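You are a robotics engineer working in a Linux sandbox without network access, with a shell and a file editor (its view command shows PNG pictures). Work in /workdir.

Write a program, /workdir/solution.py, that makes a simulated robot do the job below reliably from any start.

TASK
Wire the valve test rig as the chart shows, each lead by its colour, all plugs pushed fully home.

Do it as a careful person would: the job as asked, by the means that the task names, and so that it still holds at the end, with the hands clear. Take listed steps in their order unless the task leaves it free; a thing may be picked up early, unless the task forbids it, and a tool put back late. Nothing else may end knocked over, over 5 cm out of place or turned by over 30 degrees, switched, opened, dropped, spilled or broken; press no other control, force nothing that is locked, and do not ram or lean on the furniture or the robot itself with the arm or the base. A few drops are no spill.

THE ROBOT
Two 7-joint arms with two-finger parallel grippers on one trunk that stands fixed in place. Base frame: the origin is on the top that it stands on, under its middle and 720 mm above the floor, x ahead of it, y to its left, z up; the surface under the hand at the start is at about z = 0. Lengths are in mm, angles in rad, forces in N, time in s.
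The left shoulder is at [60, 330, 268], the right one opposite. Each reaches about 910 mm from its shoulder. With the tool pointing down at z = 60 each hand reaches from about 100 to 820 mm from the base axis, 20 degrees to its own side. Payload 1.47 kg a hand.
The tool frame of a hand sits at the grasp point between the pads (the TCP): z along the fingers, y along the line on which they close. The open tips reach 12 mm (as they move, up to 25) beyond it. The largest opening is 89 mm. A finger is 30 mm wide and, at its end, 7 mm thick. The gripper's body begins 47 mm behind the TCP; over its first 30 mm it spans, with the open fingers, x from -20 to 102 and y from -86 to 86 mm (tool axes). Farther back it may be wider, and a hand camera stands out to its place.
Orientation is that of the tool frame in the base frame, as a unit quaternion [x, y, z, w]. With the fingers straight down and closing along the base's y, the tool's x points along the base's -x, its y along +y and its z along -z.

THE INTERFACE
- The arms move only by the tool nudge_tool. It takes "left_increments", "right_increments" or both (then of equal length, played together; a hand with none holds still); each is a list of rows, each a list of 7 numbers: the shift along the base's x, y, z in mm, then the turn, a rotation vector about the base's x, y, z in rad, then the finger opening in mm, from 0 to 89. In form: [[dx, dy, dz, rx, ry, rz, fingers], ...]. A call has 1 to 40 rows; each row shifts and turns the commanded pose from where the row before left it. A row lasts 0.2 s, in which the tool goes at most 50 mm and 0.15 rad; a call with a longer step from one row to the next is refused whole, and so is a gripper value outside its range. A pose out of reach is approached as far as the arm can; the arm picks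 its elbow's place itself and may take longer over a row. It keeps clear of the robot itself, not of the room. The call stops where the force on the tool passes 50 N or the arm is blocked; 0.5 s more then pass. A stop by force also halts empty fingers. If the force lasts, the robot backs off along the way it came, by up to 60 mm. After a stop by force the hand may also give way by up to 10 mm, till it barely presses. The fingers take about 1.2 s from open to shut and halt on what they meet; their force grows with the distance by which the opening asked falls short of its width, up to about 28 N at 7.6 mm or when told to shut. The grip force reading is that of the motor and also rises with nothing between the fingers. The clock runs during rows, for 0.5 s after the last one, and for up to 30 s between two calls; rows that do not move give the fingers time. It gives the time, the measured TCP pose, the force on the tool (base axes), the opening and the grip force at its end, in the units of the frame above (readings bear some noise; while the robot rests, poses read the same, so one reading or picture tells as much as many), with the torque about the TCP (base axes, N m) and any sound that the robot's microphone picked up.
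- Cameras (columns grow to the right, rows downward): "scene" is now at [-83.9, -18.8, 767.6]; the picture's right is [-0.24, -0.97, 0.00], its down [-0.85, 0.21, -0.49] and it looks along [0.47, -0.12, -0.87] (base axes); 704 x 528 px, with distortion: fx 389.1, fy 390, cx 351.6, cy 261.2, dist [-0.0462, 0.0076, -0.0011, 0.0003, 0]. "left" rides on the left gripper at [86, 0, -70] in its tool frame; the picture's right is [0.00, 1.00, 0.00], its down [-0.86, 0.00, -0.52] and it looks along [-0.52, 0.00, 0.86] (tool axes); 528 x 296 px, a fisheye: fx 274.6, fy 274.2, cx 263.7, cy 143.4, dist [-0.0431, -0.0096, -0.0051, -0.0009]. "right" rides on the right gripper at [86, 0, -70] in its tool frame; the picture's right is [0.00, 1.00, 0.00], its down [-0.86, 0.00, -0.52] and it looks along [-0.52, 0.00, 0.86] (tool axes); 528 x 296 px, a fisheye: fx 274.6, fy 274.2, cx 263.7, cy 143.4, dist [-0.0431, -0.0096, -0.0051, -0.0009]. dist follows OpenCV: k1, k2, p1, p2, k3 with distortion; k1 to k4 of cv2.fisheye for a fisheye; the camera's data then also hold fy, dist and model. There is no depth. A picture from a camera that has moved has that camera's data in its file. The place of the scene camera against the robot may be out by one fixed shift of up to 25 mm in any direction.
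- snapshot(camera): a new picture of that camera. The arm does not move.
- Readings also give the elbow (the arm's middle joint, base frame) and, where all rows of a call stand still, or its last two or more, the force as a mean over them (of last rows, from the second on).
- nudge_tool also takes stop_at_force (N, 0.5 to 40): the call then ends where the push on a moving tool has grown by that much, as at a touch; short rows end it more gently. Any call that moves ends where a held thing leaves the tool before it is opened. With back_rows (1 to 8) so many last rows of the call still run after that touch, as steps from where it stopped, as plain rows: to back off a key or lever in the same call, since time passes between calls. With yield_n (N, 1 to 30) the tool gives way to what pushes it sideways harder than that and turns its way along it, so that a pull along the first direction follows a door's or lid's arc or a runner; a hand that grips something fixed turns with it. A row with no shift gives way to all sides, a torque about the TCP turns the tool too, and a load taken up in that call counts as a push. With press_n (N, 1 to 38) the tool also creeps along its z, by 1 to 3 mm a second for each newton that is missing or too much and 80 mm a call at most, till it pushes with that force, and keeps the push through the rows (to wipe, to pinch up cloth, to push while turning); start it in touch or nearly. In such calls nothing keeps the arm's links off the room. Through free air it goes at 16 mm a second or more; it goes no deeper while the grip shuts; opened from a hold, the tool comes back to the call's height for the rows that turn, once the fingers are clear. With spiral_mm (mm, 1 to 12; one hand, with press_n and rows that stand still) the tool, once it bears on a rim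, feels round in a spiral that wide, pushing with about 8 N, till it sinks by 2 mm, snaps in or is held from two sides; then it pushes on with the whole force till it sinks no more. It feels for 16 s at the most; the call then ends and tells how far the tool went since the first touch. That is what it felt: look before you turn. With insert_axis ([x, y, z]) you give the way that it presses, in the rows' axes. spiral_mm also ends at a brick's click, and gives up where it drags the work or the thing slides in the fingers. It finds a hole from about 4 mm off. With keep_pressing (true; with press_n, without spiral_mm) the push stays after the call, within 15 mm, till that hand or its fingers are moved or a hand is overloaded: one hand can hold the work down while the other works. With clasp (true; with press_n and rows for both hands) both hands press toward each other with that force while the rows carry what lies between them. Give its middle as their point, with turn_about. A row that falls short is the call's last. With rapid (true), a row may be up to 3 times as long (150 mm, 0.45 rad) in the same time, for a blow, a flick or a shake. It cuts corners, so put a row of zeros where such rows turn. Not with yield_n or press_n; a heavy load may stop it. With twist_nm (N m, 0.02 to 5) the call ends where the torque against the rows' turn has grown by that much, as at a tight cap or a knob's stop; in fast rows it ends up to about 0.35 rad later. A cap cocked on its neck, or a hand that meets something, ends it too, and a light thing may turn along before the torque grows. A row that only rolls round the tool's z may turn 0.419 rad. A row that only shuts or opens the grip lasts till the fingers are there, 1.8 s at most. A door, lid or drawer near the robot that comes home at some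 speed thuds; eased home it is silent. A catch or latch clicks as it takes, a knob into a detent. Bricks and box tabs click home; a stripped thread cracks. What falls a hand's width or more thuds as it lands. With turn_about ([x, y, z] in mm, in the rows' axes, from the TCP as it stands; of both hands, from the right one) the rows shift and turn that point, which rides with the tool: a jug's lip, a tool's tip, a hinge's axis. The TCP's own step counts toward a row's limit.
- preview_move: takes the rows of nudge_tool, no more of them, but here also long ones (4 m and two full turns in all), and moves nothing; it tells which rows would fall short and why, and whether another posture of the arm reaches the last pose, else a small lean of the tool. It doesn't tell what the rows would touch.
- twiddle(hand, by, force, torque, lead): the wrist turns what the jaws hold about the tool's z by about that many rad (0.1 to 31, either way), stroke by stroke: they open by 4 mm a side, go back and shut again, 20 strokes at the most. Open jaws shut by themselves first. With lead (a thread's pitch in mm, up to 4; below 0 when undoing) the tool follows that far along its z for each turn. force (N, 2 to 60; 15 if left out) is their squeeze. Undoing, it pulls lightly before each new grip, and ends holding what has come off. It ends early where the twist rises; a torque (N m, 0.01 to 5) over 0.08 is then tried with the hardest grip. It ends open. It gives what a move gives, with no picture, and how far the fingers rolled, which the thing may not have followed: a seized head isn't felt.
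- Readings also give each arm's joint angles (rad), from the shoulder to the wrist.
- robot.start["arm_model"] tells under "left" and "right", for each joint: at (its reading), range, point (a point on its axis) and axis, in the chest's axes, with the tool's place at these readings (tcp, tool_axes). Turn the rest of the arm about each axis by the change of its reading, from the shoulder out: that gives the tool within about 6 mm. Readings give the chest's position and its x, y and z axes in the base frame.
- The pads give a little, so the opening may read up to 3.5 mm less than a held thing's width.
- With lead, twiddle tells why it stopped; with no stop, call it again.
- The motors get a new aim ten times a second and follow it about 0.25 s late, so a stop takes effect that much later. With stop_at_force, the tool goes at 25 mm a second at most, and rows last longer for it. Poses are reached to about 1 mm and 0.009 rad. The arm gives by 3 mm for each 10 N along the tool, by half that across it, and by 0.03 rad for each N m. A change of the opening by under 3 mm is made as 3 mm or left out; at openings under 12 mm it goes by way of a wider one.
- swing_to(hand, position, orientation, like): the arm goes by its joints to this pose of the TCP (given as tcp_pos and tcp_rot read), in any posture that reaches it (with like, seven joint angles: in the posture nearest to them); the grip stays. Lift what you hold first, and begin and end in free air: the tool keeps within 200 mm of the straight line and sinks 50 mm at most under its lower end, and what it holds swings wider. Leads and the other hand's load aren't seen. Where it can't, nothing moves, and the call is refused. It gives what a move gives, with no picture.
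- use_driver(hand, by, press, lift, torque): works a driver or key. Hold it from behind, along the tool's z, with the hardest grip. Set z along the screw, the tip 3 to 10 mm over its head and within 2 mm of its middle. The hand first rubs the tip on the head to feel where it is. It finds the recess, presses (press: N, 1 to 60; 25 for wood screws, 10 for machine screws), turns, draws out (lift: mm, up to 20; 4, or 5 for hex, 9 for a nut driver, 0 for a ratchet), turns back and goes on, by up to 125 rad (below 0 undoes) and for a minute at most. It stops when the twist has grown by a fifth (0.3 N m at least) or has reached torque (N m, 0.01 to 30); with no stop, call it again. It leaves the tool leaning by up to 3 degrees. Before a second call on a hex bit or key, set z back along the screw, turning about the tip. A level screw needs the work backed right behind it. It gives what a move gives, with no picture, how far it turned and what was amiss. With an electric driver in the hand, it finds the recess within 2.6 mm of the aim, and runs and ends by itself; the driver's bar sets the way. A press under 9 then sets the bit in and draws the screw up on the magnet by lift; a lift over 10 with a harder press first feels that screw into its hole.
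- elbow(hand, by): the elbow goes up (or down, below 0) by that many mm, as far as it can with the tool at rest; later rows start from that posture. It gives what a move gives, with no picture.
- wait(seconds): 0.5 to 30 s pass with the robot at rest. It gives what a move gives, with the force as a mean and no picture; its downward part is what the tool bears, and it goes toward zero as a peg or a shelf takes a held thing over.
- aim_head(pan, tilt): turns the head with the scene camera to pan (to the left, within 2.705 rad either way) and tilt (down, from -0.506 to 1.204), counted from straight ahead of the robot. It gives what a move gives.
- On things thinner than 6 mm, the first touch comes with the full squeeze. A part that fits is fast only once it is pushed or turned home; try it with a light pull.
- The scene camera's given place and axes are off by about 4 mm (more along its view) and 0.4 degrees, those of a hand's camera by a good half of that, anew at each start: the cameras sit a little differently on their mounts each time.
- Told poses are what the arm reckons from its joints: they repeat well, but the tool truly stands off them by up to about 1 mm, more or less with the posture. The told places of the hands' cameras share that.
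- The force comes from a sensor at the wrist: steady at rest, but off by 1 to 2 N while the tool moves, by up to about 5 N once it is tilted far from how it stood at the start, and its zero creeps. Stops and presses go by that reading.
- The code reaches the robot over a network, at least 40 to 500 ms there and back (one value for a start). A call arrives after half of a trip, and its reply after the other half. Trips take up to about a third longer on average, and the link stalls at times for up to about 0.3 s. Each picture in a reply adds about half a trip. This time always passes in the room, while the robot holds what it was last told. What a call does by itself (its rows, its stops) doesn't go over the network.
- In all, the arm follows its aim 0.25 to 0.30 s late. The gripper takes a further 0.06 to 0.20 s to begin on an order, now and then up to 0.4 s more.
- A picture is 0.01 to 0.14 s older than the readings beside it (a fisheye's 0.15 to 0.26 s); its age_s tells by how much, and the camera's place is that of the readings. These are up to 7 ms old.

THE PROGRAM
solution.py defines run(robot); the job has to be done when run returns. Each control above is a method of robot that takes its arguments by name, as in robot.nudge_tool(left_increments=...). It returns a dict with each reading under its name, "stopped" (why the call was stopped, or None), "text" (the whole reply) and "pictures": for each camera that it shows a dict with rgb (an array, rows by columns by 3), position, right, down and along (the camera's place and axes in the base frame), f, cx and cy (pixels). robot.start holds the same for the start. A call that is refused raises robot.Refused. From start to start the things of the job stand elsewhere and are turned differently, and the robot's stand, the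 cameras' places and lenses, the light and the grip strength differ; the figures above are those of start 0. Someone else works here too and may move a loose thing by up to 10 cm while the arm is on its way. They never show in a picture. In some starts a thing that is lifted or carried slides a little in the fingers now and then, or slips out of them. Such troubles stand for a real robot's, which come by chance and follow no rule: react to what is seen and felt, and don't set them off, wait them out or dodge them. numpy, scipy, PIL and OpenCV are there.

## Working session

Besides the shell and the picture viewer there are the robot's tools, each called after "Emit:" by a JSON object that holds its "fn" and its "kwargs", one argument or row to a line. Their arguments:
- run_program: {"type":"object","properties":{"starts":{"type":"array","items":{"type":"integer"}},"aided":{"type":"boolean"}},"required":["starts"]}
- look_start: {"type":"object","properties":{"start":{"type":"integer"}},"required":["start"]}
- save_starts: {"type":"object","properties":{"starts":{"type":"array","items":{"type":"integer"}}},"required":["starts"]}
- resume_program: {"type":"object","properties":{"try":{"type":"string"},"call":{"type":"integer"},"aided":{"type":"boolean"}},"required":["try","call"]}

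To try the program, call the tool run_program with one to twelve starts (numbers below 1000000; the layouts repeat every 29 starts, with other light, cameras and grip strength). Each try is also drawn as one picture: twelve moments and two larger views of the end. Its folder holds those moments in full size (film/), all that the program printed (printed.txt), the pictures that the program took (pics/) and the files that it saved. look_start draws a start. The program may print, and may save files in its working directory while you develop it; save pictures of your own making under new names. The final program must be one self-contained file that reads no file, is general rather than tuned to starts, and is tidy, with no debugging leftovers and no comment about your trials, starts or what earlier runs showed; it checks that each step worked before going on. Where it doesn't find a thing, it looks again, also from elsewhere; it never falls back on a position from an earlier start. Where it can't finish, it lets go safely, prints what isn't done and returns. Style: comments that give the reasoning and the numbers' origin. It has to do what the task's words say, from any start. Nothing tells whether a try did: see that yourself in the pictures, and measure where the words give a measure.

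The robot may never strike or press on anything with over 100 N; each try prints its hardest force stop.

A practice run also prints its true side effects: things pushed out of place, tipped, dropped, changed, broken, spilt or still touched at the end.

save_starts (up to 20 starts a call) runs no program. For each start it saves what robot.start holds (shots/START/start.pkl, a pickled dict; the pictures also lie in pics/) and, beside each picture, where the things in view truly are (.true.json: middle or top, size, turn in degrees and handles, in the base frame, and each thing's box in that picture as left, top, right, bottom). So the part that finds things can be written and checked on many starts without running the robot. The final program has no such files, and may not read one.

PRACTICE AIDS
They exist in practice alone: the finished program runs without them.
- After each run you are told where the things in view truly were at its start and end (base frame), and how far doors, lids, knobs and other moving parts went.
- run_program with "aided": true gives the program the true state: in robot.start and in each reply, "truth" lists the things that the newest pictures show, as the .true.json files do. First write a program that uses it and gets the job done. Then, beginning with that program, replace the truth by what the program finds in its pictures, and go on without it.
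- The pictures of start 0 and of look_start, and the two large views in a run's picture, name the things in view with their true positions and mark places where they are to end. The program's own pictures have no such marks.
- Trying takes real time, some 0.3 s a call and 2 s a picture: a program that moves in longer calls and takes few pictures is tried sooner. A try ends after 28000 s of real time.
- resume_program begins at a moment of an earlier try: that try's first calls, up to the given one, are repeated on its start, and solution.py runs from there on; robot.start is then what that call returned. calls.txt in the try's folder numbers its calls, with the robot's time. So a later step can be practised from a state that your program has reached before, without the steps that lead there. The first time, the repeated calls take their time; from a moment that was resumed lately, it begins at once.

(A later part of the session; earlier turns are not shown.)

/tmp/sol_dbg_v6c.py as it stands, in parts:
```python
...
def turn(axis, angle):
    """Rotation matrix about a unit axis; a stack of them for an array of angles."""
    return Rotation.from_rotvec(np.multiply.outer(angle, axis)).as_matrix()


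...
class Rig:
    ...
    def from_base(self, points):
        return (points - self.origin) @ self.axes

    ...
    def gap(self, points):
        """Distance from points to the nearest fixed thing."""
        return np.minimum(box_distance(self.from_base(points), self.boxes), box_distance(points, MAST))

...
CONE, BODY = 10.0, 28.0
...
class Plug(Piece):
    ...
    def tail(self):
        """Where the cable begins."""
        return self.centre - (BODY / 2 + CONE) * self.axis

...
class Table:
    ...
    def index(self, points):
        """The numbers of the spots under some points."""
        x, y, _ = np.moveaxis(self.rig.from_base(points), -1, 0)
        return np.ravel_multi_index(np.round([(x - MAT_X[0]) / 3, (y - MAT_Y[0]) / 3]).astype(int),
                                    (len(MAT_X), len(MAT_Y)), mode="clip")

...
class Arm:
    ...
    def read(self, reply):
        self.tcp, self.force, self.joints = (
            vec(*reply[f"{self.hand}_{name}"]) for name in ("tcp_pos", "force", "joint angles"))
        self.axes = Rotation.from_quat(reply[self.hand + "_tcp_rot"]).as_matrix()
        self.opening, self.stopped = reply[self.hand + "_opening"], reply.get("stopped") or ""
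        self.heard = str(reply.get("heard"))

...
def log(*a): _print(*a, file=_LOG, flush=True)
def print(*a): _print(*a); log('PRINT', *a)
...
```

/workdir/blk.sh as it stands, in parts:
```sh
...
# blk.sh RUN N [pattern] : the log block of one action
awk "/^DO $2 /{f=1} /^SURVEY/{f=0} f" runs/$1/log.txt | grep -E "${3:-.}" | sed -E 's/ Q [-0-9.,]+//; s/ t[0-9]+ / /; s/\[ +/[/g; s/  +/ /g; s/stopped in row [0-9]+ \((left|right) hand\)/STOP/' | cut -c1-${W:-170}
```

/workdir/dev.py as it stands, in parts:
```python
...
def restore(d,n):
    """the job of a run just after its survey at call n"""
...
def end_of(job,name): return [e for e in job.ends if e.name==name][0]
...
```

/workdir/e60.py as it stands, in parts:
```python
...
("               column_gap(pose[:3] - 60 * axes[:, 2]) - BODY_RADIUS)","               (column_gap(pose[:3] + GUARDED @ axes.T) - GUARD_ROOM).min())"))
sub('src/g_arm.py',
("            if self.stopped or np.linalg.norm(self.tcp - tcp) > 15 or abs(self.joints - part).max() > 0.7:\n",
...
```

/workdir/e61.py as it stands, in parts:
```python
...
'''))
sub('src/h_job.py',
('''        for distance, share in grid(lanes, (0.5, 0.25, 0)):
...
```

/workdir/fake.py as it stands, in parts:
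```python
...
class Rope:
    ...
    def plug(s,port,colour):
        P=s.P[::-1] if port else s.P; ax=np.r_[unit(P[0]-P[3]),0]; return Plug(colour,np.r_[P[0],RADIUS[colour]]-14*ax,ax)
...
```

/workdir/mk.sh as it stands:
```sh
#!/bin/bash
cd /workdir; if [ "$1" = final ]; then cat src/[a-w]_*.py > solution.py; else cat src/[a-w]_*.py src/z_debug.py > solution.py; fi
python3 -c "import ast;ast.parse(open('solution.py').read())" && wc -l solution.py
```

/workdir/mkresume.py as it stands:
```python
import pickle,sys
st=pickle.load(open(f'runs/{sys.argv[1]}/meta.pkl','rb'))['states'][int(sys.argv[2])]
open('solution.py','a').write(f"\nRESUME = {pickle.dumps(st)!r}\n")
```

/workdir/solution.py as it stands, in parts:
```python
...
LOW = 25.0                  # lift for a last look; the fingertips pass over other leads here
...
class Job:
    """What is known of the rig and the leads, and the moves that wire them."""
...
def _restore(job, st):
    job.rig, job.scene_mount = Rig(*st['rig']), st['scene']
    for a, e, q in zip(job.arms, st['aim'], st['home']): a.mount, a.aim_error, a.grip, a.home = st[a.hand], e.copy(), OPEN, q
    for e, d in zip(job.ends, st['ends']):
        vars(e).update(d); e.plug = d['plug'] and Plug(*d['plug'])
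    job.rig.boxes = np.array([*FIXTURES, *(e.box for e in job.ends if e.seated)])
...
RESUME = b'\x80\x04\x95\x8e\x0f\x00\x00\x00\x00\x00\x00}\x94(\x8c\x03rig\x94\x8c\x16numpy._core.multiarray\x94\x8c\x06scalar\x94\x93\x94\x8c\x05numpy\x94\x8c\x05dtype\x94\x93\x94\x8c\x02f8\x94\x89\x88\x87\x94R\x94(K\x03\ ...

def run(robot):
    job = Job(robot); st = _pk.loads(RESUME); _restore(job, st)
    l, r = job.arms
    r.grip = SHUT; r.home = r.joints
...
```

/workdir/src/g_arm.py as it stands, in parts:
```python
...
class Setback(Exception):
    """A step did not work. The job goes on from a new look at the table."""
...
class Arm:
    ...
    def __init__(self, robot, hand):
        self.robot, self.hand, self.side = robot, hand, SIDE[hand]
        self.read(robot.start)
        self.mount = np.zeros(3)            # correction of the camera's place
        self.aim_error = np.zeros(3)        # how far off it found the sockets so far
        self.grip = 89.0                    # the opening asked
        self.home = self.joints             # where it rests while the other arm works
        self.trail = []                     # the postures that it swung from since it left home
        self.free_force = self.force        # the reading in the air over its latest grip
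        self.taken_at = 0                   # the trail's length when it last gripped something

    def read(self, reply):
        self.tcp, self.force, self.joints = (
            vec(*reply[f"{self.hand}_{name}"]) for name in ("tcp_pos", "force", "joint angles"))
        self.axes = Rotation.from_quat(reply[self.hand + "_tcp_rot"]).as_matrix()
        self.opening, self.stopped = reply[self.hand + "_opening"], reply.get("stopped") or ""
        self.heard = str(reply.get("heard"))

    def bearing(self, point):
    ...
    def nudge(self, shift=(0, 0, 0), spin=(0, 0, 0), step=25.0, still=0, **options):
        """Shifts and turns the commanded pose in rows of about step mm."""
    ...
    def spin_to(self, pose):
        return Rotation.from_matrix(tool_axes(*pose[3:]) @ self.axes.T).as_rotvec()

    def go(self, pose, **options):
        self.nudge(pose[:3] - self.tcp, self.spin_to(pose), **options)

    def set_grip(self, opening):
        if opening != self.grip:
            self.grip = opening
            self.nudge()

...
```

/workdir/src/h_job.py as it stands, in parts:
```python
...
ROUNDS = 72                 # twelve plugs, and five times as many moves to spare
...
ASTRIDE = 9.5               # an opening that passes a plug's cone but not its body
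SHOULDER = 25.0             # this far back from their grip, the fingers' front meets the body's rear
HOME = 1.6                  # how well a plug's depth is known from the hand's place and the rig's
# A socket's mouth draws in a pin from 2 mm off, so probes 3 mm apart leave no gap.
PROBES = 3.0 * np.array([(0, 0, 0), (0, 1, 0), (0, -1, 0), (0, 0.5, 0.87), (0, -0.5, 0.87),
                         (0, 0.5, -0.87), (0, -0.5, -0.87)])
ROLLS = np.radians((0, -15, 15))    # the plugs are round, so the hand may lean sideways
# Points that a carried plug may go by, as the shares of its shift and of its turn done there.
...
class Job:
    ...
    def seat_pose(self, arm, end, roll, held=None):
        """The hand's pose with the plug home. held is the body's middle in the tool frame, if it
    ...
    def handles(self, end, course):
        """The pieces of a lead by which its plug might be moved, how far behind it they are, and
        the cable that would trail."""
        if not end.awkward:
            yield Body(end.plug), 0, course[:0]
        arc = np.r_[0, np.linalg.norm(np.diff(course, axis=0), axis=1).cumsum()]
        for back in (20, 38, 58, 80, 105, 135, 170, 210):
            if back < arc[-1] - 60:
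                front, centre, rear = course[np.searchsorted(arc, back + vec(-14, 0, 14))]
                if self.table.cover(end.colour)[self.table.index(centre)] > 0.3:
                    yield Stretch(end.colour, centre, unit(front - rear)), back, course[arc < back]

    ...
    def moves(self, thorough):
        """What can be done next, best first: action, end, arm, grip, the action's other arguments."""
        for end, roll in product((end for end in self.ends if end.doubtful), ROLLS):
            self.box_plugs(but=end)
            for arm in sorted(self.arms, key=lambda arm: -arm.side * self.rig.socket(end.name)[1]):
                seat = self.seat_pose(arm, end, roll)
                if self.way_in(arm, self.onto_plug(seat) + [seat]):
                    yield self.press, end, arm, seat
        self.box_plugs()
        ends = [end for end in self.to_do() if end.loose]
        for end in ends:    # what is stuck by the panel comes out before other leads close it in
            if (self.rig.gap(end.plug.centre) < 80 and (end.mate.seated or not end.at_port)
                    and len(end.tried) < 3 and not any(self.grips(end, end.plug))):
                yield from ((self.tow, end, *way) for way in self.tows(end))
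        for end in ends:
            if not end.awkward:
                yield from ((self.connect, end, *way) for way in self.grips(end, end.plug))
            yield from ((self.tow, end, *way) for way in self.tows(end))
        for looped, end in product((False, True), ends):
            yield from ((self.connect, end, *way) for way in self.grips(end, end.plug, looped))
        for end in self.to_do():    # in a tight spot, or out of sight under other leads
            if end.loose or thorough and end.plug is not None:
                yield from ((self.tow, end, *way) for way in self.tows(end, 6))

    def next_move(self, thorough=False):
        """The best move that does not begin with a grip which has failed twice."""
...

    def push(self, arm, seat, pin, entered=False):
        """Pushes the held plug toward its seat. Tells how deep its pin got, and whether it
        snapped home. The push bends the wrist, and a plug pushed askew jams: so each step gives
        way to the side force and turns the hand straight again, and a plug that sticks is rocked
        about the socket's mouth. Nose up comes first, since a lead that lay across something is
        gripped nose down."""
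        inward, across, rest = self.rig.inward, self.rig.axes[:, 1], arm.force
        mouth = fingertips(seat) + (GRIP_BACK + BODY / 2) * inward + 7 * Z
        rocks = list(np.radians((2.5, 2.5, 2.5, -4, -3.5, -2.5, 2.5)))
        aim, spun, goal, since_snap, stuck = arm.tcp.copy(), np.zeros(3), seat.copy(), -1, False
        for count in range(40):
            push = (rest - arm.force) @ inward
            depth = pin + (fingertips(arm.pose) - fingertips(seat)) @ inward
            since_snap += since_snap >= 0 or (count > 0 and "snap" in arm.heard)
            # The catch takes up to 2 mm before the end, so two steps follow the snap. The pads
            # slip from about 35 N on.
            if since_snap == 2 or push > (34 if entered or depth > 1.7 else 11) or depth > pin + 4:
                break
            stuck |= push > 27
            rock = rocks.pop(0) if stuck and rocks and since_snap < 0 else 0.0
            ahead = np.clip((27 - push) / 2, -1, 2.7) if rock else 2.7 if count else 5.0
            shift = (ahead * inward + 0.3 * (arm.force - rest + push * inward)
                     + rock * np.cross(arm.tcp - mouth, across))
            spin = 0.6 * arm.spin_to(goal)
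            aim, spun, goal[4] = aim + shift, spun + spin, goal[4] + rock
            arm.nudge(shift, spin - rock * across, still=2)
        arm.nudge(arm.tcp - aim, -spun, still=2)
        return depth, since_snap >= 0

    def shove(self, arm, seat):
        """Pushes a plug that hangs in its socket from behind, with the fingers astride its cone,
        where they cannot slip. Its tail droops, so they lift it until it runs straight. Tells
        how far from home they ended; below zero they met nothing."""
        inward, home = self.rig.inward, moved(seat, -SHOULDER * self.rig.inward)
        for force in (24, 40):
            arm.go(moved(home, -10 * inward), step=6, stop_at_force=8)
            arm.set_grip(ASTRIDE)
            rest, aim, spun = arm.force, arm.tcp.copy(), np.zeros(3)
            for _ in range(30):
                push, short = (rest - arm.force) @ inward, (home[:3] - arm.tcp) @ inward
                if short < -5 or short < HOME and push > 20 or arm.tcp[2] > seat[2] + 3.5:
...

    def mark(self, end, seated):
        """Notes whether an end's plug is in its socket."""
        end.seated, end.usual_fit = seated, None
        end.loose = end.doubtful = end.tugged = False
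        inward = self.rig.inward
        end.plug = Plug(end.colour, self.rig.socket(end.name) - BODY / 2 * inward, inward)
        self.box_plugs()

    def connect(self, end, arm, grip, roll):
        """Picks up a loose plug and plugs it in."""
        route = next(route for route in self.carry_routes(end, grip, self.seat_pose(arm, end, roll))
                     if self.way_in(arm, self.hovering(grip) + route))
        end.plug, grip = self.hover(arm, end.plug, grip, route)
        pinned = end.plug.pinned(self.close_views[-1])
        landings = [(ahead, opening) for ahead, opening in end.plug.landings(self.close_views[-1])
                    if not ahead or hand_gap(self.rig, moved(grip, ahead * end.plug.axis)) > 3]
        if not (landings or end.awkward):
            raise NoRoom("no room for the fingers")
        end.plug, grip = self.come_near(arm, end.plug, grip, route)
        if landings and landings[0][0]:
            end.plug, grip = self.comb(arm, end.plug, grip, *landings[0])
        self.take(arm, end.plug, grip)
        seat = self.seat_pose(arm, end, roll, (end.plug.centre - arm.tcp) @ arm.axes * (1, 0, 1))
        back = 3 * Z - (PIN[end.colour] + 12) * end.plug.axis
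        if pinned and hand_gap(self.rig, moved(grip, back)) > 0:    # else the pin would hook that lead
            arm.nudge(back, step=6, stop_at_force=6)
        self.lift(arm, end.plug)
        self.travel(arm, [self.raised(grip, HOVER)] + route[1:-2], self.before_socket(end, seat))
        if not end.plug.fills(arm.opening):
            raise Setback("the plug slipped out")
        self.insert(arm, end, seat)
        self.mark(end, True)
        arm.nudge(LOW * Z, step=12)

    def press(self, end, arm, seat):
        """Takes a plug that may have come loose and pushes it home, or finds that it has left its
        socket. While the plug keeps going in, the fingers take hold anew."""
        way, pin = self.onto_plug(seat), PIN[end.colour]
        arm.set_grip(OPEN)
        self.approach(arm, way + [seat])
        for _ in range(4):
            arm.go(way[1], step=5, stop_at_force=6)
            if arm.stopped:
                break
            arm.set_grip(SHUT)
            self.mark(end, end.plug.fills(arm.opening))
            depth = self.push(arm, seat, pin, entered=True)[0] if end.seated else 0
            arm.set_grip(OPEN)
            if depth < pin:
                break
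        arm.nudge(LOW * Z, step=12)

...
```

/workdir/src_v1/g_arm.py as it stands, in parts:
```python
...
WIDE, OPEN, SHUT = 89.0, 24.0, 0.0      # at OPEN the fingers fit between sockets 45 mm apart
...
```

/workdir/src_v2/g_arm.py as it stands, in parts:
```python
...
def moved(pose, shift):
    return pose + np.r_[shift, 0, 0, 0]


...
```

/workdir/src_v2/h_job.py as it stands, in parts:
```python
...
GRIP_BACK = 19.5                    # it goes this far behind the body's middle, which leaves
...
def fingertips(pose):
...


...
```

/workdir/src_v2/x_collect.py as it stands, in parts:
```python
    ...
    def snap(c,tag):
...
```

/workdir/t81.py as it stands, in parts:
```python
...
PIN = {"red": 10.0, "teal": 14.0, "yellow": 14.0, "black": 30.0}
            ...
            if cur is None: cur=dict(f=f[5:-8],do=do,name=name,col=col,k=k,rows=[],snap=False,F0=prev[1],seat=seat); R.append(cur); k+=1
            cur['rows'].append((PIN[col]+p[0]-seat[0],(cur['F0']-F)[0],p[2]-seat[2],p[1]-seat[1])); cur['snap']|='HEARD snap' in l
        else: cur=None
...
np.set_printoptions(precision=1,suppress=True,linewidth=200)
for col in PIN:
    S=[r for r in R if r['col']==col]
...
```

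```bash
cd /workdir && grep -H REFUSED runs/03[0-3]*/log.txt | cut -c1-200; echo; cat runs/03[0-3]*/printed.txt | sed -E 's/^[A-Z ]+: //' | sort | uniq -c | sort -rn; python - <<'EOF'
import glob,re,numpy as np
q=[]
for f in glob.glob('runs/03[0-3]*/log.txt'):
    for l in open(f):
        m=re.search(r' swing .* q4 (\S+) ',l)
        if m: q.append(float(m[1]))
q=np.array(q); print(len(q),[(t,(q>t).sum()) for t in (2.9,2.95,3.0,3.02,3.04)])
EOF
```

```text
runs/030_start117/log.txt:85 travel<tow swing_to REFUSED it found no way there; nothing moved 0.31,-0.33,1.03,2.87,1.68,0.61,0.95
runs/030_start117/log.txt:86 travel<tow swing_to REFUSED it found no way there; nothing moved 0.07,-0.37,1.23,2.83,1.68,0.69,0.95
runs/030_start122/log.txt:87 travel<tow swing_to REFUSED it found no way there; nothing moved 0.70,0.56,0.11,1.92,-2.21,-0.34,-1.50
runs/030_start126/log.txt:172 travel<connect swing_to REFUSED it found no way there; nothing moved 1.46,-0.60,-0.62,2.87,2.59,-0.67,0.40
runs/030_start126/log.txt:173 travel<connect swing_to REFUSED it found no way there; nothing moved 1.36,-0.58,-0.60,2.87,2.59,-0.66,0.50
runs/030_start126/log.txt:223 travel<connect swing_to REFUSED it found no way there; nothing moved 1.40,-0.60,-0.64,2.87,2.56,-0.67,0.45
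runs/030_start126/log.txt:224 travel<connect swing_to REFUSED it found no way there; nothing moved 1.30,-0.56,-0.61,2.86,2.58,-0.65,0.53
runs/030_start126/log.txt:272 travel<connect swing_to REFUSED it found no way there; nothing moved 1.14,-0.52,-0.60,2.84,2.60,-0.63,0.55
runs/030_start126/log.txt:1638 travel<connect swing_to REFUSED it found no way there; nothing moved 1.27,-0.61,-0.63,2.88,2.58,-0.67,0.40
runs/030_start126/log.txt:1639 travel<connect swing_to REFUSED it found no way there; nothing moved 1.23,-0.58,-0.61,2.87,2.59,-0.66,0.48
runs/030_start126/log.txt:1940 travel<connect swing_to REFUSED it found no way there; nothing moved 1.15,-0.58,-0.61,2.88,2.56,-0.66,0.60
runs/030_start126/log.txt:1991 travel<connect swing_to REFUSED it found no way there; nothing moved 1.14,-0.57,-0.60,2.88,2.57,-0.65,0.60
runs/030_start126/log.txt:2106 travel<connect swing_to REFUSED it found no way there; nothing moved 1.29,-0.61,-0.63,2.88,2.58,-0.67,0.40
runs/030_start126/log.txt:2107 travel<connect swing_to REFUSED it found no way there; nothing moved 1.26,-0.59,-0.62,2.88,2.58,-0.67,0.48
runs/030_start126/log.txt:2378 travel<connect swing_to REFUSED it found no way there; nothing moved 0.82,-0.52,-0.54,2.85,2.66,-0.62,0.49
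runs/030_start126/log.txt:2429 travel<connect swing_to REFUSED it found no way there; nothing moved 0.83,-0.51,-0.53,2.85,2.66,-0.62,0.50
runs/030_start126/log.txt:2515 travel<connect swing_to REFUSED it found no way there; nothing moved 0.81,-0.52,-0.54,2.85,2.66,-0.63,0.49
runs/030_start126/log.txt:2564 travel<connect swing_to REFUSED it found no way there; nothing moved 0.75,-0.60,-0.60,2.88,2.65,-0.65,0.20
runs/030_start126/log.txt:2565 travel<connect swing_to REFUSED it found no way there; nothing moved 0.76,-0.50,-0.50,2.85,2.70,-0.61,0.44
runs/030_start126/log.txt:2566 let_go<work swing_to REFUSED it found no way there; nothing moved 0.66,-0.57,-0.56,2.88,2.72,-0.63,0.07
runs/030_start126/log.txt:2718 travel<connect swing_to REFUSED it found no way there; nothing moved 0.81,-0.59,-0.58,2.89,2.63,-0.65,0.35
runs/030_start126/log.txt:2719 travel<connect swing_to REFUSED it found no way there; nothing moved 0.83,-0.52,-0.54,2.86,2.65,-0.63,0.49
runs/030_start126/log.txt:2777 travel<connect swing_to REFUSED it found no way there; nothing moved 0.82,-0.59,-0.58,2.89,2.63,-0.65,0.35
runs/030_start126/log.txt:2778 travel<connect swing_to REFUSED it found no way there; nothing moved 0.83,-0.52,-0.54,2.86,2.65,-0.63,0.49
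runs/030_start126/log.txt:2892 travel<connect swing_to REFUSED it found no way there; nothing moved 0.82,-0.59,-0.59,2.89,2.62,-0.65,0.35
runs/030_start126/log.txt:2893 travel<connect swing_to REFUSED it found no way there; nothing moved 0.83,-0.52,-0.54,2.86,2.65,-0.63,0.50
runs/030_start128/log.txt:514 travel<take swing_to REFUSED it found no way there; nothing moved 0.78,-0.75,-0.91,3.06,-0.85,1.37,-0.00
runs/032_start168/log.txt:68 travel<tow swing_to REFUSED it found no way there; nothing moved 1.20,-1.05,-1.19,3.06,1.67,-0.57,0.55
runs/033_start146/log.txt:104 travel<tow swing_to REFUSED it found no way there; nothing moved 0.10,-0.33,1.22,2.82,1.67,0.65,0.95
runs/033_start154/log.txt:62 travel<come_near swing_to REFUSED it found no way there; nothing moved 1.80,-1.46,-1.46,3.05,1.20,-1.18,1.10
runs/033_start154/log.txt:85 travel<come_near swing_to REFUSED it found no way there; nothing moved 1.75,-1.29,-1.41,3.05,1.24,-1.00,1.10

     49 no room for the fingers
     36 All twelve plugs are home.
     35 a finger came down on something
     17 the right arm was held up
     17 the lead snagged
     15 the lead is not where it was seen
      7 no way on for the left arm
      6 the plug did not go into its socket
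      6 the fingers did not take hold cleanly
      3 the left arm was held up
      3 no way on for the right arm
      1 Not known to be home: TRIGGER
      1 Not known to be home: LIGHT, LIGHT POWER, TRIGGER, CAMERA TRIGGER
      1 Not known to be home: HEAT A
      1 Not known to be home: DRIVE A
19908 [(2.9, np.int64(2194)), (2.95, np.int64(1315)), (3.0, np.int64(587)), (3.02, np.int64(357)), (3.04, np.int64(169))]
```

```bash
cd /workdir && python - <<'EOF'
s=open('t81.py').read()
s=s.replace("p[2]-seat[2],p[1]-seat[1]))","p[2]-seat[2],p[1]-seat[1],-float(m[8].split()[2])))")
s=s[:s.index('for col in PIN:')]
s+='''
out=[]
for r in R:
    t0=14 if r['name'] in ("VALVE A HEAT", "VALVE B DRIVE") else 10
    z0=r['rows'][0][2]
    off=[dz-z0+np.radians(t-t0)*(48.5+PIN[r['col']]-d) for d,p,dz,dy,t in r['rows']]
    out.append((max(off,key=abs),r['snap'],r['f'],r['do'],r['k'],r['col']))
for o in sorted(out,key=lambda o:-abs(o[0]))[:22]: print('%.1f'%o[0],*o[1:])
'''
exec(s)
EOF
```

```text
17.7 False 033_start167 791 0 black
13.6 False 033_start167 1067 0 black
12.0 False 033_start167 651 0 black
8.5 False 033_start167 1149 0 black
-5.8 False 033_start146 382 1 red
-5.5 True 033_start167 1417 3 black
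5.1 False 033_start151 626 0 black
4.8 True 032_start163 592 0 black
4.4 True 032_start171 168 5 black
4.3 True 032_start171 600 0 black
4.1 True 031_start159 243 0 yellow
3.9 False 030_start122 741 0 black
3.7 True 032_start163 473 0 red
-3.7 True 033_start146 590 0 black
-3.3 True 031_start159 97 0 teal
3.2 False 030_start127 1317 0 black
3.2 True 030_start117 152 0 yellow
-2.8 False 033_start167 581 0 black
-2.6 True 031_start155 756 0 black
-2.4 True 033_start164 679 0 red
-2.2 True 031_start159 629 0 black
2.1 True 026_start19 719 0 black
```

```bash
cd /workdir && cp -r src src_v6c && cat ed.py | head -20; python - <<'EOF'
import re
def sub(f,a,b):
    s=open(f).read(); assert s.count(a)==1,(f,a,s.count(a)); open(f,'w').write(s.replace(a,b))
H='src/h_job.py'; G='src/g_arm.py'
sub(G,"""        self.read(robot.start)
""","""        self.snaps = 0                      # how many plugs were heard to latch while it moved
        self.read(robot.start)
""")
sub(G,"""        self.heard = str(reply.get("heard"))
""","""        self.snaps += "snap" in str(reply.get("heard"))
""")
sub(H,"""HOME = 1.6                  # how well a plug's depth is known from the hand's place and the rig's
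# A socket's mouth draws in a pin from 2 mm off, so probes 3 mm apart leave no gap.
PROBES = 3.0 * np.array([(0, 0, 0), (0, 1, 0), (0, -1, 0), (0, 0.5, 0.87), (0, -0.5, 0.87),
                         (0, 0.5, -0.87), (0, -0.5, -0.87)])
""","""ENTERED = 0.23              # a pin that runs true slides in by this share of its length below 11 N
STRAYED = 7.0               # a hand that rises this far in a push has the plug turning in its fingers
# Where a socket is felt for, to the left and upward. Its mouth draws in a pin from 2 mm off, so
# probes 3 mm apart leave no gap. The fingers centre a plug sideways, so it is mostly off in height.
PROBES = [(0, 0), (0, 3), (0, -3), (0, 6), (2.6, 1.5), (-2.6, 1.5), (2.6, -1.5), (-2.6, -1.5)]
""")
s=open(H).read()
a=s.index("    def push(self"); b=s.index("    def mark(self")
s=s[:a]+'''    def push(self, arm, seat, pin, entered=False):
        """Pushes the held plug toward its seat, and tells how deep its pin got. The push bends
        the wrist, and a plug pushed askew jams: so each step gives way to the side force and
        turns the hand straight again, and a plug that sticks is rocked about the socket's mouth.
        Nose up comes first, since a lead that lay across something is gripped nose down."""
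        inward, across, rest, snaps = self.rig.inward, self.rig.axes[:, 1], arm.force, arm.snaps
        mouth = fingertips(seat) + (GRIP_BACK + BODY / 2) * inward + 7 * Z
        rocks = list(np.radians((2.5, 2.5, 2.5, -4, -3.5, -2.5, 2.5)))
        aim, spun, goal, since_snap, stuck = arm.tcp.copy(), np.zeros(3), seat.copy(), -1, False
        for count in range(40):
            push = (rest - arm.force) @ inward
            depth = pin + (fingertips(arm.pose) - fingertips(seat)) @ inward
            since_snap += arm.snaps > snaps
            # The catch takes up to 2 mm before the end, so two steps follow the snap. The pads
            # slip from about 35 N on.
            if (since_snap == 2 or push > (34 if entered or depth > ENTERED * pin else 11)
                    or depth > pin + 4 or arm.tcp[2] > seat[2] + STRAYED):
                break
            stuck |= push > 27
            rock = rocks.pop(0) if stuck and rocks and since_snap < 0 else 0.0
            ahead = np.clip((27 - push) / 2, -1, 2.7) if rock else 2.7 if count else 5.0
            shift = (ahead * inward + 0.3 * (arm.force - rest + push * inward)
                     + rock * np.cross(arm.tcp - mouth, across))
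            spin = 0.6 * arm.spin_to(goal)
            aim, spun, goal[4] = aim + shift, spun + spin, goal[4] + rock
            arm.nudge(shift, spin - rock * across, still=2)
        arm.nudge(arm.tcp - aim, -spun, still=2)
        return depth

    def shove(self, arm, seat):
        """Pushes a plug that hangs in its socket from behind, with the fingers astride its cone,
        where they cannot slip. Its tail droops, so they lift it until it runs straight and snaps.
        Tells how far from home they ended; below zero they met nothing."""
        inward, home, snaps = self.rig.inward, moved(seat, -SHOULDER * self.rig.inward), arm.snaps
        for force in (24, 40):
            arm.go(moved(home, -10 * inward), step=6, stop_at_force=8)
            arm.set_grip(ASTRIDE)
            rest, aim, spun = arm.force, arm.tcp.copy(), np.zeros(3)
            for _ in range(30):
                push, short = (rest - arm.force) @ inward, (home[:3] - arm.tcp) @ inward
                if short < -5 or arm.snaps > snaps and push > 20 or arm.tcp[2] > seat[2] + 3.5:
                    break
                shift = np.clip((force - push) / 2, -2, 2.7) * inward + (push > force - 8) * Z
                spin = 0.6 * arm.spin_to(seat)
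                aim, spun = aim + shift, spun + spin
                arm.nudge(shift, spin, still=2)
            arm.nudge(arm.tcp - aim - 2 * inward, -spun)
            if short < -5 or arm.snaps > snaps:
                break
        arm.set_grip(OPEN)
        return short

    def probe_seat(self, seat, pin, aside, up):
        """The seat with the pin's tip shifted. A tip that has to go up belongs to a plug that
        was gripped nose down, about its middle some 40 mm behind; the hand leans to level it."""
        tip = fingertips(seat) + (GRIP_BACK + BODY / 2 + pin) * self.rig.inward + 7 * Z
        across, lean = self.rig.axes[:, 1], max(up, 0) / 40
        place = tip + aside * across + up * Z + turn(across, -lean) @ (seat[:3] - tip)
        return np.r_[place, seat[3:] + (0, lean, 0)]

    def insert(self, arm, end, seat):
        """Feels the pin into its socket, pushes the plug until it snaps home and lets go. One
        that stays silent has not latched, however deep it is, and is drawn out again."""
        inward, pin, snaps = self.rig.inward, PIN[end.colour], arm.snaps
        front = moved(seat, -(pin + 15) * inward)
        arm.go(front, step=12)
        arm.go(moved(seat, -(pin + 6) * inward), step=3, stop_at_force=5)
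        for probe in PROBES if not arm.stopped else ():
            goal = self.probe_seat(seat, pin, *probe)
            arm.go(moved(goal, -(pin + 3.5) * inward), still=2)
            depth = self.push(arm, goal, pin)
            if arm.snaps > snaps:
                arm.aim_error += 0.5 * np.clip(fingertips(arm.pose) - fingertips(seat), -2, 2)
                arm.set_grip(OPEN)
                return
            if depth > max(pin - 7, 3.5) and arm.tcp[2] < goal[2] + STRAYED - 1:    # it hangs there
                arm.set_grip(OPEN)
                short = self.shove(arm, self.seat_pose(arm, end, seat[5]))
                if arm.snaps > snaps:
                    return
                arm.go(moved(seat, -max(short, 0) * inward), step=6, stop_at_force=8)
                arm.set_grip(SHUT)
            if depth > ENTERED * pin:
                break
            arm.nudge(-(max(depth, 0) + 3) * inward)
        arm.go(front, step=4)
        arm.nudge(35 * Z, step=12)
        raise Setback("the plug did not go into its socket")

'''+s[b:]
open(H,'w').write(s)
sub(H,"depth = self.push(arm, seat, pin, entered=True)[0] if","depth = self.push(arm, seat, pin, entered=True) if")
sub(H,"            if back < arc[-1] - 60:\n","            # Under a seated mate the course is cut short, where the cable passes its tail.\n            if back < arc[-1] - (14 if end.mate.seated and back < 60 else 60):\n")
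sub(H,"and len(end.tried) < 3 and not any","and len(end.tried) < 6 and not any")
EOF
python t51.py 033_start154 1233 "HEAT A" 2>/dev/null | head -1; python - <<'EOF'
exec(open('dev.py').read())
for n in (1233,1172,1074,576,613,515,218):
    try: job=restore('runs/033_start154',n)
    except KeyError: continue
    t=time.time(); m=job.next_move(True); e=end_of(job,'HEAT A')
    print(n,job.rig.from_base(e.plug.centre),m and (m[0].__name__,m[1].name,m[2].hand,[np.r_[job.rig.from_base(p[:3]),np.degrees(p[3:])] for p in m if isinstance(p,np.ndarray)]),time.time()-t)
EOF
```

```text
def sub(f,*pairs):
    s=open(f).read()
    for a,b in pairs:
        assert s.count(a)==1,(f,a,s.count(a)); s=s.replace(a,b)
    open(f,'w').write(s)
def between(f,a,b):
    s=open(f).read(); i=s.index(a); return s[i:s.index(b,i)]
== 033_start154 1233 HEAT A [-22.65  92.55   7.  ] -67.83802756086479 grip gap -20 grips False tows False
1233 [-22.65  92.55   7.  ] ('tow', 'HEAT A', 'left', [array([-44.8 , 150.46,  29.06,  56.08,  32.09,   0.  ]), array([-162.86,   78.13,   29.06,   96.18,   32.09,    0.  ])]) 1.1891825199127197
1172 [-22.65  92.55   7.  ] ('tow', 'HEAT A', 'left', [array([-46.66, 150.53,  29.06,  53.81,  32.09,   0.  ]), array([-132.72,   94.07,   29.06,   93.92,   32.09,    0.  ])]) 0.6636507511138916
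1074 [-22.8  92.7   7. ] ('tow', 'CAMERA TRIGGER', 'left', [array([-269.5 ,  -35.79,   26.27, -177.05,    5.73,    0.  ]), array([-229.44,    4.15,   26.27, -177.05,    5.73,    0.  ])]) 0.7375543117523193
576 [-65.7 108.    7. ] ('tow', 'HEAT A', 'left', [array([-43.31, 147.67,  29.06,  49.47,  32.09,   0.  ]), array([-162.59,  107.36,   29.06,   66.66,   32.09,    0.  ])]) 0.8715431690216064
613 [-65.7  107.85   7.  ] ('tow', 'HEAT A', 'left', [array([-42.54, 147.57,  29.06,  52.46,  32.09,   0.  ]), array([-145.8 ,  107.28,   29.06,   69.65,   32.09,    0.  ])]) 1.3681747913360596
515 [-51.15 106.05   7.  ] ('tow', 'HEAT A', 'left', [array([-55.35, 323.75,  29.06, -63.64,  32.09,   0.  ]), array([-174.91,  444.05,   29.06,  -69.01,   32.09,    0.  ])]) 0.29331135749816895
218 [-55.2  106.05   7.  ] ('tow', 'HEAT A', 'left', [array([-53.83, 108.64,  29.06,  62.15,  32.09,   0.  ]), array([-157.77,  148.79,   29.06,   62.15,   32.09,    0.  ])]) 2.2013003826141357
```

```bash
cd /workdir && ./mk.sh >/dev/null; python mkresume.py 033_start151 621; cat >> solution.py <<'EOF'

def _run(robot):
    job = Job(robot); _restore(job, _pk.loads(RESUME))
    arm = job.arms[0]; arm.grip = SHUT; end = [e for e in job.ends if e.name == "VALVE A DRIVE"][0]
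    arm.set_grip(OPEN)
    print(job.shove(arm, job.seat_pose(arm, end, 0)), arm.snaps)
    arm.nudge(LOW * Z, step=12)
EOF
```

```text
(no output)
```

Emit:
{"fn": "resume_program", "kwargs": {
  "try": "033_start151",
  "call": 684
}}

```text
start 151: the program ran to its end; ended at 935 s after 15 calls; force stops 0; side effects: none; picture: runs/036_start151/film.png
truly, at the start (base frame, mm): black lead middle [288.0, -317.0, 3.0]; black plug middle [293.0, -128.0, 8.0], turned 8.0 degrees; black plug middle [281.0, -505.0, 8.0], turned 40.0 degrees; black lead middle [182.0, 108.0, 3.0]; black plug middle [165.0, -79.0, 8.0], turned 159.0 degrees; black plug middle [198.0, 296.0, 8.0], turned 166.0 degrees; red lead middle [368.0, 184.0, 3.0]; red plug middle [359.0, 6.0, 7.0], turned 172.0 degrees; red plug middle [375.0, 363.0, 7.0], turned 162.0 degrees; red lead middle [138.0, -171.0, 3.0]; red plug middle [92.0, 1.0, 7.0], turned 70.0 degrees; red plug middle [183.0, -344.0, 7.0], turned 55.0 degrees; teal lead middle [290.0, 202.0, 3.0]; teal plug middle [303.0, 22.0, 7.0], turned 22.0 degrees; teal plug middle [275.0, 382.0, 7.0], turned 179.0 degrees; yellow lead middle [393.0, -308.0, 3.0]
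truly, at the end (base frame, mm): black lead middle [302.0, -221.0, 15.0]; black plug middle [419.0, -106.0, 40.0], turned -89.0 degrees; black plug middle [270.0, -403.0, 8.0], turned 179.0 degrees; black lead middle [326.0, 91.0, 26.0]; black plug middle [419.0, -15.0, 40.0], turned -108.0 degrees; black plug middle [418.0, 190.0, 40.0], turned -88.0 degrees; red lead middle [336.0, 129.0, 20.0]; red plug middle [409.0, 74.0, 40.0], turned -92.0 degrees; red plug middle [409.0, 144.0, 40.0], turned -90.0 degrees; red lead middle [237.0, -70.0, 14.0]; red plug middle [87.0, -6.0, 7.0], turned 33.0 degrees; red plug middle [409.0, -61.0, 40.0], turned -55.0 degrees; teal lead middle [300.0, 144.0, 15.0]; teal plug middle [411.0, 30.0, 40.0], turned -96.0 degrees; teal plug middle [267.0, 317.0, 7.0], turned 1.0 degrees; yellow lead middle [321.0, -268.0, 14.0]
0.98540056311025 1
```

```bash
cd /workdir && d=$(ls -d runs/*_start151 | tail -1); sed -E 's/ Q [-0-9.,]+//; s/ t[0-9]+ / /; s/\[ +/[/g; s/  +/ /g; s/gap .* q7 [-0-9.]+//' $d/log.txt | cut -c1-150
```

```text
1 l nudge [0. 0. 0.] -> [403.8 189. 59.2] [-0. -0.1 -10.1] F [-0.2 -0.3 0.9] M [2 0 0] op 23.6 g 0.1 
2 shove l nudge stop [-37.5 -0.1 -0.4] -> [366.2 189. 58.9] [-0. -0.1 -10.1] F [0. -0.3 0.4] M [4 0 1] op 23.6 g 0.0  
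3 shove l nudge [0. 0. 0.] -> [366.3 188.9 58.7] [-0. -0.1 -10.1] F [-0.1 -0.4 0.4] M [3 2 0] op 9.6 g 0.3  
4 shove l nudge [2.7 0. 0. ] -> [368.4 188.9 58.6] [-0. -0.1 -10.1] F [-0.1 -0.4 0.6] M [2 2 0] op 9.6 g 0.1  
5 shove l nudge [2.7 0. 0. ] -> [371.5 189.1 58.6] [-0. -0.1 -10.1] F [-0.1 -0.3 0.5] M [2 0 0] op 9.6 g 0.0  
6 shove l nudge [2.7 0. 0. ] -> [373.9 188.5 58.7] [0.5 0.4 -10.1] F [-0.2 -0.1 0.6] M [-1 0 -1] op 9.6 g 0.0  
7 shove l nudge [2.7 0. 0. ] -> [374.4 188.8 58.5] [-0.1 0. -9.8] F [-5.9 -0.2 3.6] M [1 11 1] op 9.6 g 0.1  
8 shove l nudge [2.7 0. 0. ] -> [374.6 188.9 58.6] [-0.3 0.1 -9.6] F [-11.2 -0.7 6.2] M [0 16 1] op 9.6 g 0.1  
9 shove l nudge [2.7 0. 0. ] -> [374.8 188.8 58.5] [0. 0.1 -9.5] F [-18. -1.1 9. ] M [1 24 0] op 9.6 g 0.1  
10 shove l nudge [2.7 0. 1. ] -> [374.9 188.8 58.5] [0. 0.1 -9.2] F [-21.3 -1.8 9. ] M [0 32 -1] op 9.6 g 0.2  
11 shove l nudge [1.4 0. 1. ] -> [374.8 189. 58.4] [-0.1 0. -9.5] F [-24.3 -2.6 8.4] M [-2 38 -3] op 10.0 g 0.2  
12 shove l nudge [-0.1 -0. 1. ] -> [375.3 189.5 58.4] [-0.1 0.4 -10. ] F [-21.9 -2.1 5.5] M [-4 39 -5] op 9.6 g 0.3  HEARD snap 
13 shove l nudge [-13.2 0.6 -3.3] -> [373.4 189.2 58.5] [-0.1 0.2 -9.8] F [0. -0.2 0.6] M [2 1 0] op 9.6 g 0.0  
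14 shove l nudge [0. 0. 0.] -> [373.4 189.2 58.4] [-0.1 0.2 -9.9] F [-0.1 -0.3 0.6] M [2 0 0] op 23.6 g 0.1  
PRINT 0.98540056311025 1
15 l nudge [0. 0. 25.] -> [373.6 189.3 83.8] [-0.1 0.2 -10. ] F [0. -0.3 0.6] M [2 2 0] op 23.6 g 0.2  
```

```bash
cd /workdir && python - <<'EOF'
exec(open('ed.py').read())
sub('src/h_job.py',("""            rest, aim, spun = arm.force, arm.tcp.copy(), np.zeros(3)
            for _ in range(30):
                push, short = (rest - arm.force) @ inward, (home[:3] - arm.tcp) @ inward
                if short < -5 or arm.snaps > snaps and push > 20 or arm.tcp[2] > seat[2] + 3.5:
                    break
                shift = np.clip((force - push) / 2, -2, 2.7) * inward + (push > force - 8) * Z
""","""            rest, aim, spun, since_snap = arm.force, arm.tcp.copy(), np.zeros(3), -1
            for _ in range(30):
                push, short = (rest - arm.force) @ inward, (home[:3] - arm.tcp) @ inward
                since_snap += arm.snaps > snaps
                if short < -5 or since_snap == 3 or since_snap < 0 and arm.tcp[2] > seat[2] + 3.5:
                    break
                shift = np.clip((force - push) / 2, -2, 2.7) * inward + (push > force - 8) * Z
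"""))
EOF
./mk.sh >/dev/null; python mkresume.py 033_start151 621; cat >> solution.py <<'EOF'

def _run(robot):
    job = Job(robot); _restore(job, _pk.loads(RESUME))
    arm = job.arms[0]; arm.grip = SHUT; end = [e for e in job.ends if e.name == "VALVE A DRIVE"][0]
    arm.set_grip(OPEN)
    print(job.shove(arm, job.seat_pose(arm, end, 0)), arm.snaps)
    arm.nudge(LOW * Z, step=12)
EOF
```

```text
(no output)
```

Emit:
{"fn": "resume_program", "kwargs": {
  "try": "033_start151",
  "call": 684
}}

```text
start 151: the program ran to its end; ended at 937 s after 17 calls; force stops 0; side effects: none; picture: runs/037_start151/film.png
truly, at the start (base frame, mm): black lead middle [288.0, -317.0, 3.0]; black plug middle [293.0, -128.0, 8.0], turned 8.0 degrees; black plug middle [281.0, -505.0, 8.0], turned 40.0 degrees; black lead middle [182.0, 108.0, 3.0]; black plug middle [165.0, -79.0, 8.0], turned 159.0 degrees; black plug middle [198.0, 296.0, 8.0], turned 166.0 degrees; red lead middle [368.0, 184.0, 3.0]; red plug middle [359.0, 6.0, 7.0], turned 172.0 degrees; red plug middle [375.0, 363.0, 7.0], turned 162.0 degrees; red lead middle [138.0, -171.0, 3.0]; red plug middle [92.0, 1.0, 7.0], turned 70.0 degrees; red plug middle [183.0, -344.0, 7.0], turned 55.0 degrees; teal lead middle [290.0, 202.0, 3.0]; teal plug middle [303.0, 22.0, 7.0], turned 22.0 degrees; teal plug middle [275.0, 382.0, 7.0], turned 179.0 degrees; yellow lead middle [393.0, -308.0, 3.0]
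truly, at the end (base frame, mm): black lead middle [302.0, -221.0, 15.0]; black plug middle [419.0, -106.0, 40.0], turned -89.0 degrees; black plug middle [270.0, -403.0, 8.0], turned 179.0 degrees; black lead middle [327.0, 91.0, 26.0]; black plug middle [419.0, -15.0, 40.0], turned -108.0 degrees; black plug middle [419.0, 190.0, 40.0], turned -91.0 degrees; red lead middle [336.0, 129.0, 20.0]; red plug middle [409.0, 74.0, 40.0], turned -92.0 degrees; red plug middle [409.0, 144.0, 40.0], turned -90.0 degrees; red lead middle [237.0, -70.0, 14.0]; red plug middle [87.0, -6.0, 7.0], turned 33.0 degrees; red plug middle [409.0, -61.0, 40.0], turned -55.0 degrees; teal lead middle [300.0, 144.0, 15.0]; teal plug middle [411.0, 30.0, 40.0], turned -96.0 degrees; teal plug middle [267.0, 317.0, 7.0], turned 1.0 degrees; yellow lead middle [321.0, -268.0, 14.0]
-0.31459797439003534 1
```

```bash
cd /workdir && d=$(ls -d runs/*_start151 | tail -1); sed -E 's/ Q [-0-9.,]+//; s/ t[0-9]+ / /; s/\[ +/[/g; s/  +/ /g; s/gap .* q7 [-0-9.]+//' $d/log.txt | cut -c1-150 | tail -12
```

```text
7 shove l nudge [2.7 0. 0. ] -> [374.5 189.2 58.1] [-0.1 0. -9.9] F [-3.5 -0.5 0.3] M [4 7 0] op 9.6 g 0.0  
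8 shove l nudge [2.7 0. 0. ] -> [374.7 189.4 58.1] [-0.3 0.1 -9.5] F [-10.4 -1.7 3.3] M [2 15 -1] op 9.6 g 0.1  
9 shove l nudge [2.7 0. 0. ] -> [374.8 189.2 57.9] [0.1 0.1 -9.5] F [-18. -1. 9.] M [3 23 -2] op 9.6 g 0.1  
10 shove l nudge [2.7 0. 1. ] -> [374.9 189.3 58. ] [0.1 0.1 -9.1] F [-20.3 -2.5 6.6] M [-2 35 -6] op 9.6 g 0.1  
11 shove l nudge [2. 0. 1.] -> [375.2 189.6 57.9] [-0.1 0.2 -9.5] F [-23. -0.9 6.5] M [2 41 -4] op 9.6 g 0.4  HEARD snap 
12 shove l nudge [0.7 0. 1. ] -> [375.2 189.6 57.8] [-0.1 0.2 -9.8] F [-24. -1.2 5. ] M [-1 45 -5] op 9.6 g 0.1  
13 shove l nudge [0.2 0. 1. ] -> [376.6 189.4 58.4] [-0.1 0.2 -9.9] F [-20.9 -1.6 2.2] M [-1 42 -6] op 9.6 g 0.0  
14 shove l nudge [1.7 0. 1. ] -> [376.6 189.5 58.3] [-0.1 -0.1 -10. ] F [-22.9 -1.4 2.3] M [0 48 -5] op 9.6 g 0.2  
15 shove l nudge [-14.8 0.7 -5. ] -> [374.7 189.3 58.7] [0.1 -0.2 -10.3] F [0. 0.2 0.6] M [-4 3 -1] op 9.6 g 0.0  
16 shove l nudge [0. 0. 0.] -> [374.5 189.4 58.5] [0.1 -0.1 -10.3] F [0.2 0.1 0.7] M [-2 5 -1] op 23.6 g 0.0  
PRINT -0.31459797439003534 1
17 l nudge [0. 0. 25.] -> [374.2 190.2 83.4] [0.1 -0.1 -10.3] F [0. 0.1 0.7] M [-3 3 -3] op 23.6 g 0.0  
```

```bash
cd /workdir && python - <<'EOF'
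exec(open('ed.py').read())
sub('src/h_job.py',("""        that stays silent has not latched, however deep it is, and is drawn out again.\"\"\"
""","""        that stays silent has not latched, however deep it is, and is drawn out again. Tells
        whether the plug slid so far back that the fingers may have met the panel before it did.\"\"\"
"""),("""                arm.set_grip(OPEN)
                return
            if depth > max""","""                arm.set_grip(OPEN)
                return depth > pin + 2.5
            if depth > max"""),("""                if arm.snaps > snaps:
                    return
""","""                if arm.snaps > snaps:
                    return False
"""),("""        self.insert(arm, end, seat)
        self.mark(end, True)
""","""        slid = self.insert(arm, end, seat)
        self.mark(end, True)
        end.doubtful = slid
"""),("""            for _ in range(30):
                push, short = (rest - arm.force) @ inward, (home[:3] - arm.tcp) @ inward
""","""            for _ in range(30):     # three steps follow the snap, which comes before the end
                push, short = (rest - arm.force) @ inward, (home[:3] - arm.tcp) @ inward
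"""))
EOF
cat > res1.sh <<'EOF'
#!/bin/bash
# res1.sh RUN N ROUNDS
./mk.sh >/dev/null; python mkresume.py $1 $2; echo "ROUNDS = $3" >> solution.py
EOF
cat > last.sh <<'EOF'
#!/bin/bash
d=$(ls -d runs/* | tail -${2:-1} | head -1); echo $d; grep -E "${1:-.}" $d/log.txt | sed -E 's/ Q [-0-9.,]+//; s/ t[0-9]+ / /; s/\[ +/[/g; s/  +/ /g; s/gap .* q7 [-0-9.]+//; s/push<insert . nudge//; s/ op .* g [0-9.]+//' | cut -c1-150
EOF
chmod +x res1.sh last.sh; ./res1.sh 033_start167 576 2
```

```text
(no output)
```

Emit:
{"fn": "resume_program", "kwargs": {
  "try": "033_start167",
  "call": 576
}}

```text
start 167: the program ran to its end; ended at 981 s after 185 calls; force stops 0; side effects: none; picture: runs/038_start167/film.png
truly, at the start (base frame, mm): black lead middle [172.0, -187.0, 3.0]; black plug middle [193.0, 2.0, 8.0], turned 0.0 degrees; black plug middle [166.0, -374.0, 8.0], turned 78.0 degrees; black lead middle [167.0, 127.0, 3.0]; black plug middle [150.0, -60.0, 8.0], turned 161.0 degrees; black plug middle [182.0, 316.0, 8.0], turned 167.0 degrees; red lead middle [383.0, 166.0, 3.0]; red plug middle [393.0, -12.0, 7.0], turned 166.0 degrees; red plug middle [370.0, 344.0, 7.0], turned 171.0 degrees; red lead middle [205.0, -270.0, 3.0]; red plug middle [194.0, -92.0, 7.0], turned 63.0 degrees; red plug middle [215.0, -448.0, 7.0], turned 43.0 degrees; teal lead middle [389.0, 283.0, 4.0]; teal plug middle [376.0, 105.0, 7.0], turned 90.0 degrees; teal plug middle [374.0, 463.0, 7.0], turned 179.0 degrees; yellow lead middle [340.0, -195.0, 3.0]
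truly, at the end (base frame, mm): black lead middle [275.0, -174.0, 20.0]; black plug middle [419.0, -105.0, 40.0], turned 87.0 degrees; black plug middle [281.0, -318.0, 8.0], turned -119.0 degrees; black lead middle [327.0, 91.0, 26.0]; black plug middle [419.0, -15.0, 40.0], turned 95.0 degrees; black plug middle [419.0, 190.0, 40.0], turned -88.0 degrees; red lead middle [340.0, 189.0, 19.0]; red plug middle [408.0, 74.0, 40.0], turned -93.0 degrees; red plug middle [351.0, 361.0, 7.0], turned -1.0 degrees; red lead middle [321.0, -152.0, 23.0]; red plug middle [409.0, -61.0, 40.0], turned 85.0 degrees; red plug middle [409.0, -221.0, 40.0], turned 93.0 degrees; teal lead middle [348.0, 279.0, 7.0]; teal plug middle [347.0, 102.0, 7.0], turned -5.0 degrees; teal plug middle [354.0, 457.0, 7.0], turned -169.0 degrees; yellow lead middle [338.0, -210.0, 18.0]
VALVE B DRIVE: the plug did not go into its socket
VALVE B DRIVE: the plug did not go into its socket
Not known to be home: VALVE B DRIVE, VALVE A HEAT, LIGHT, LIGHT POWER, CAMERA TRIGGER
```

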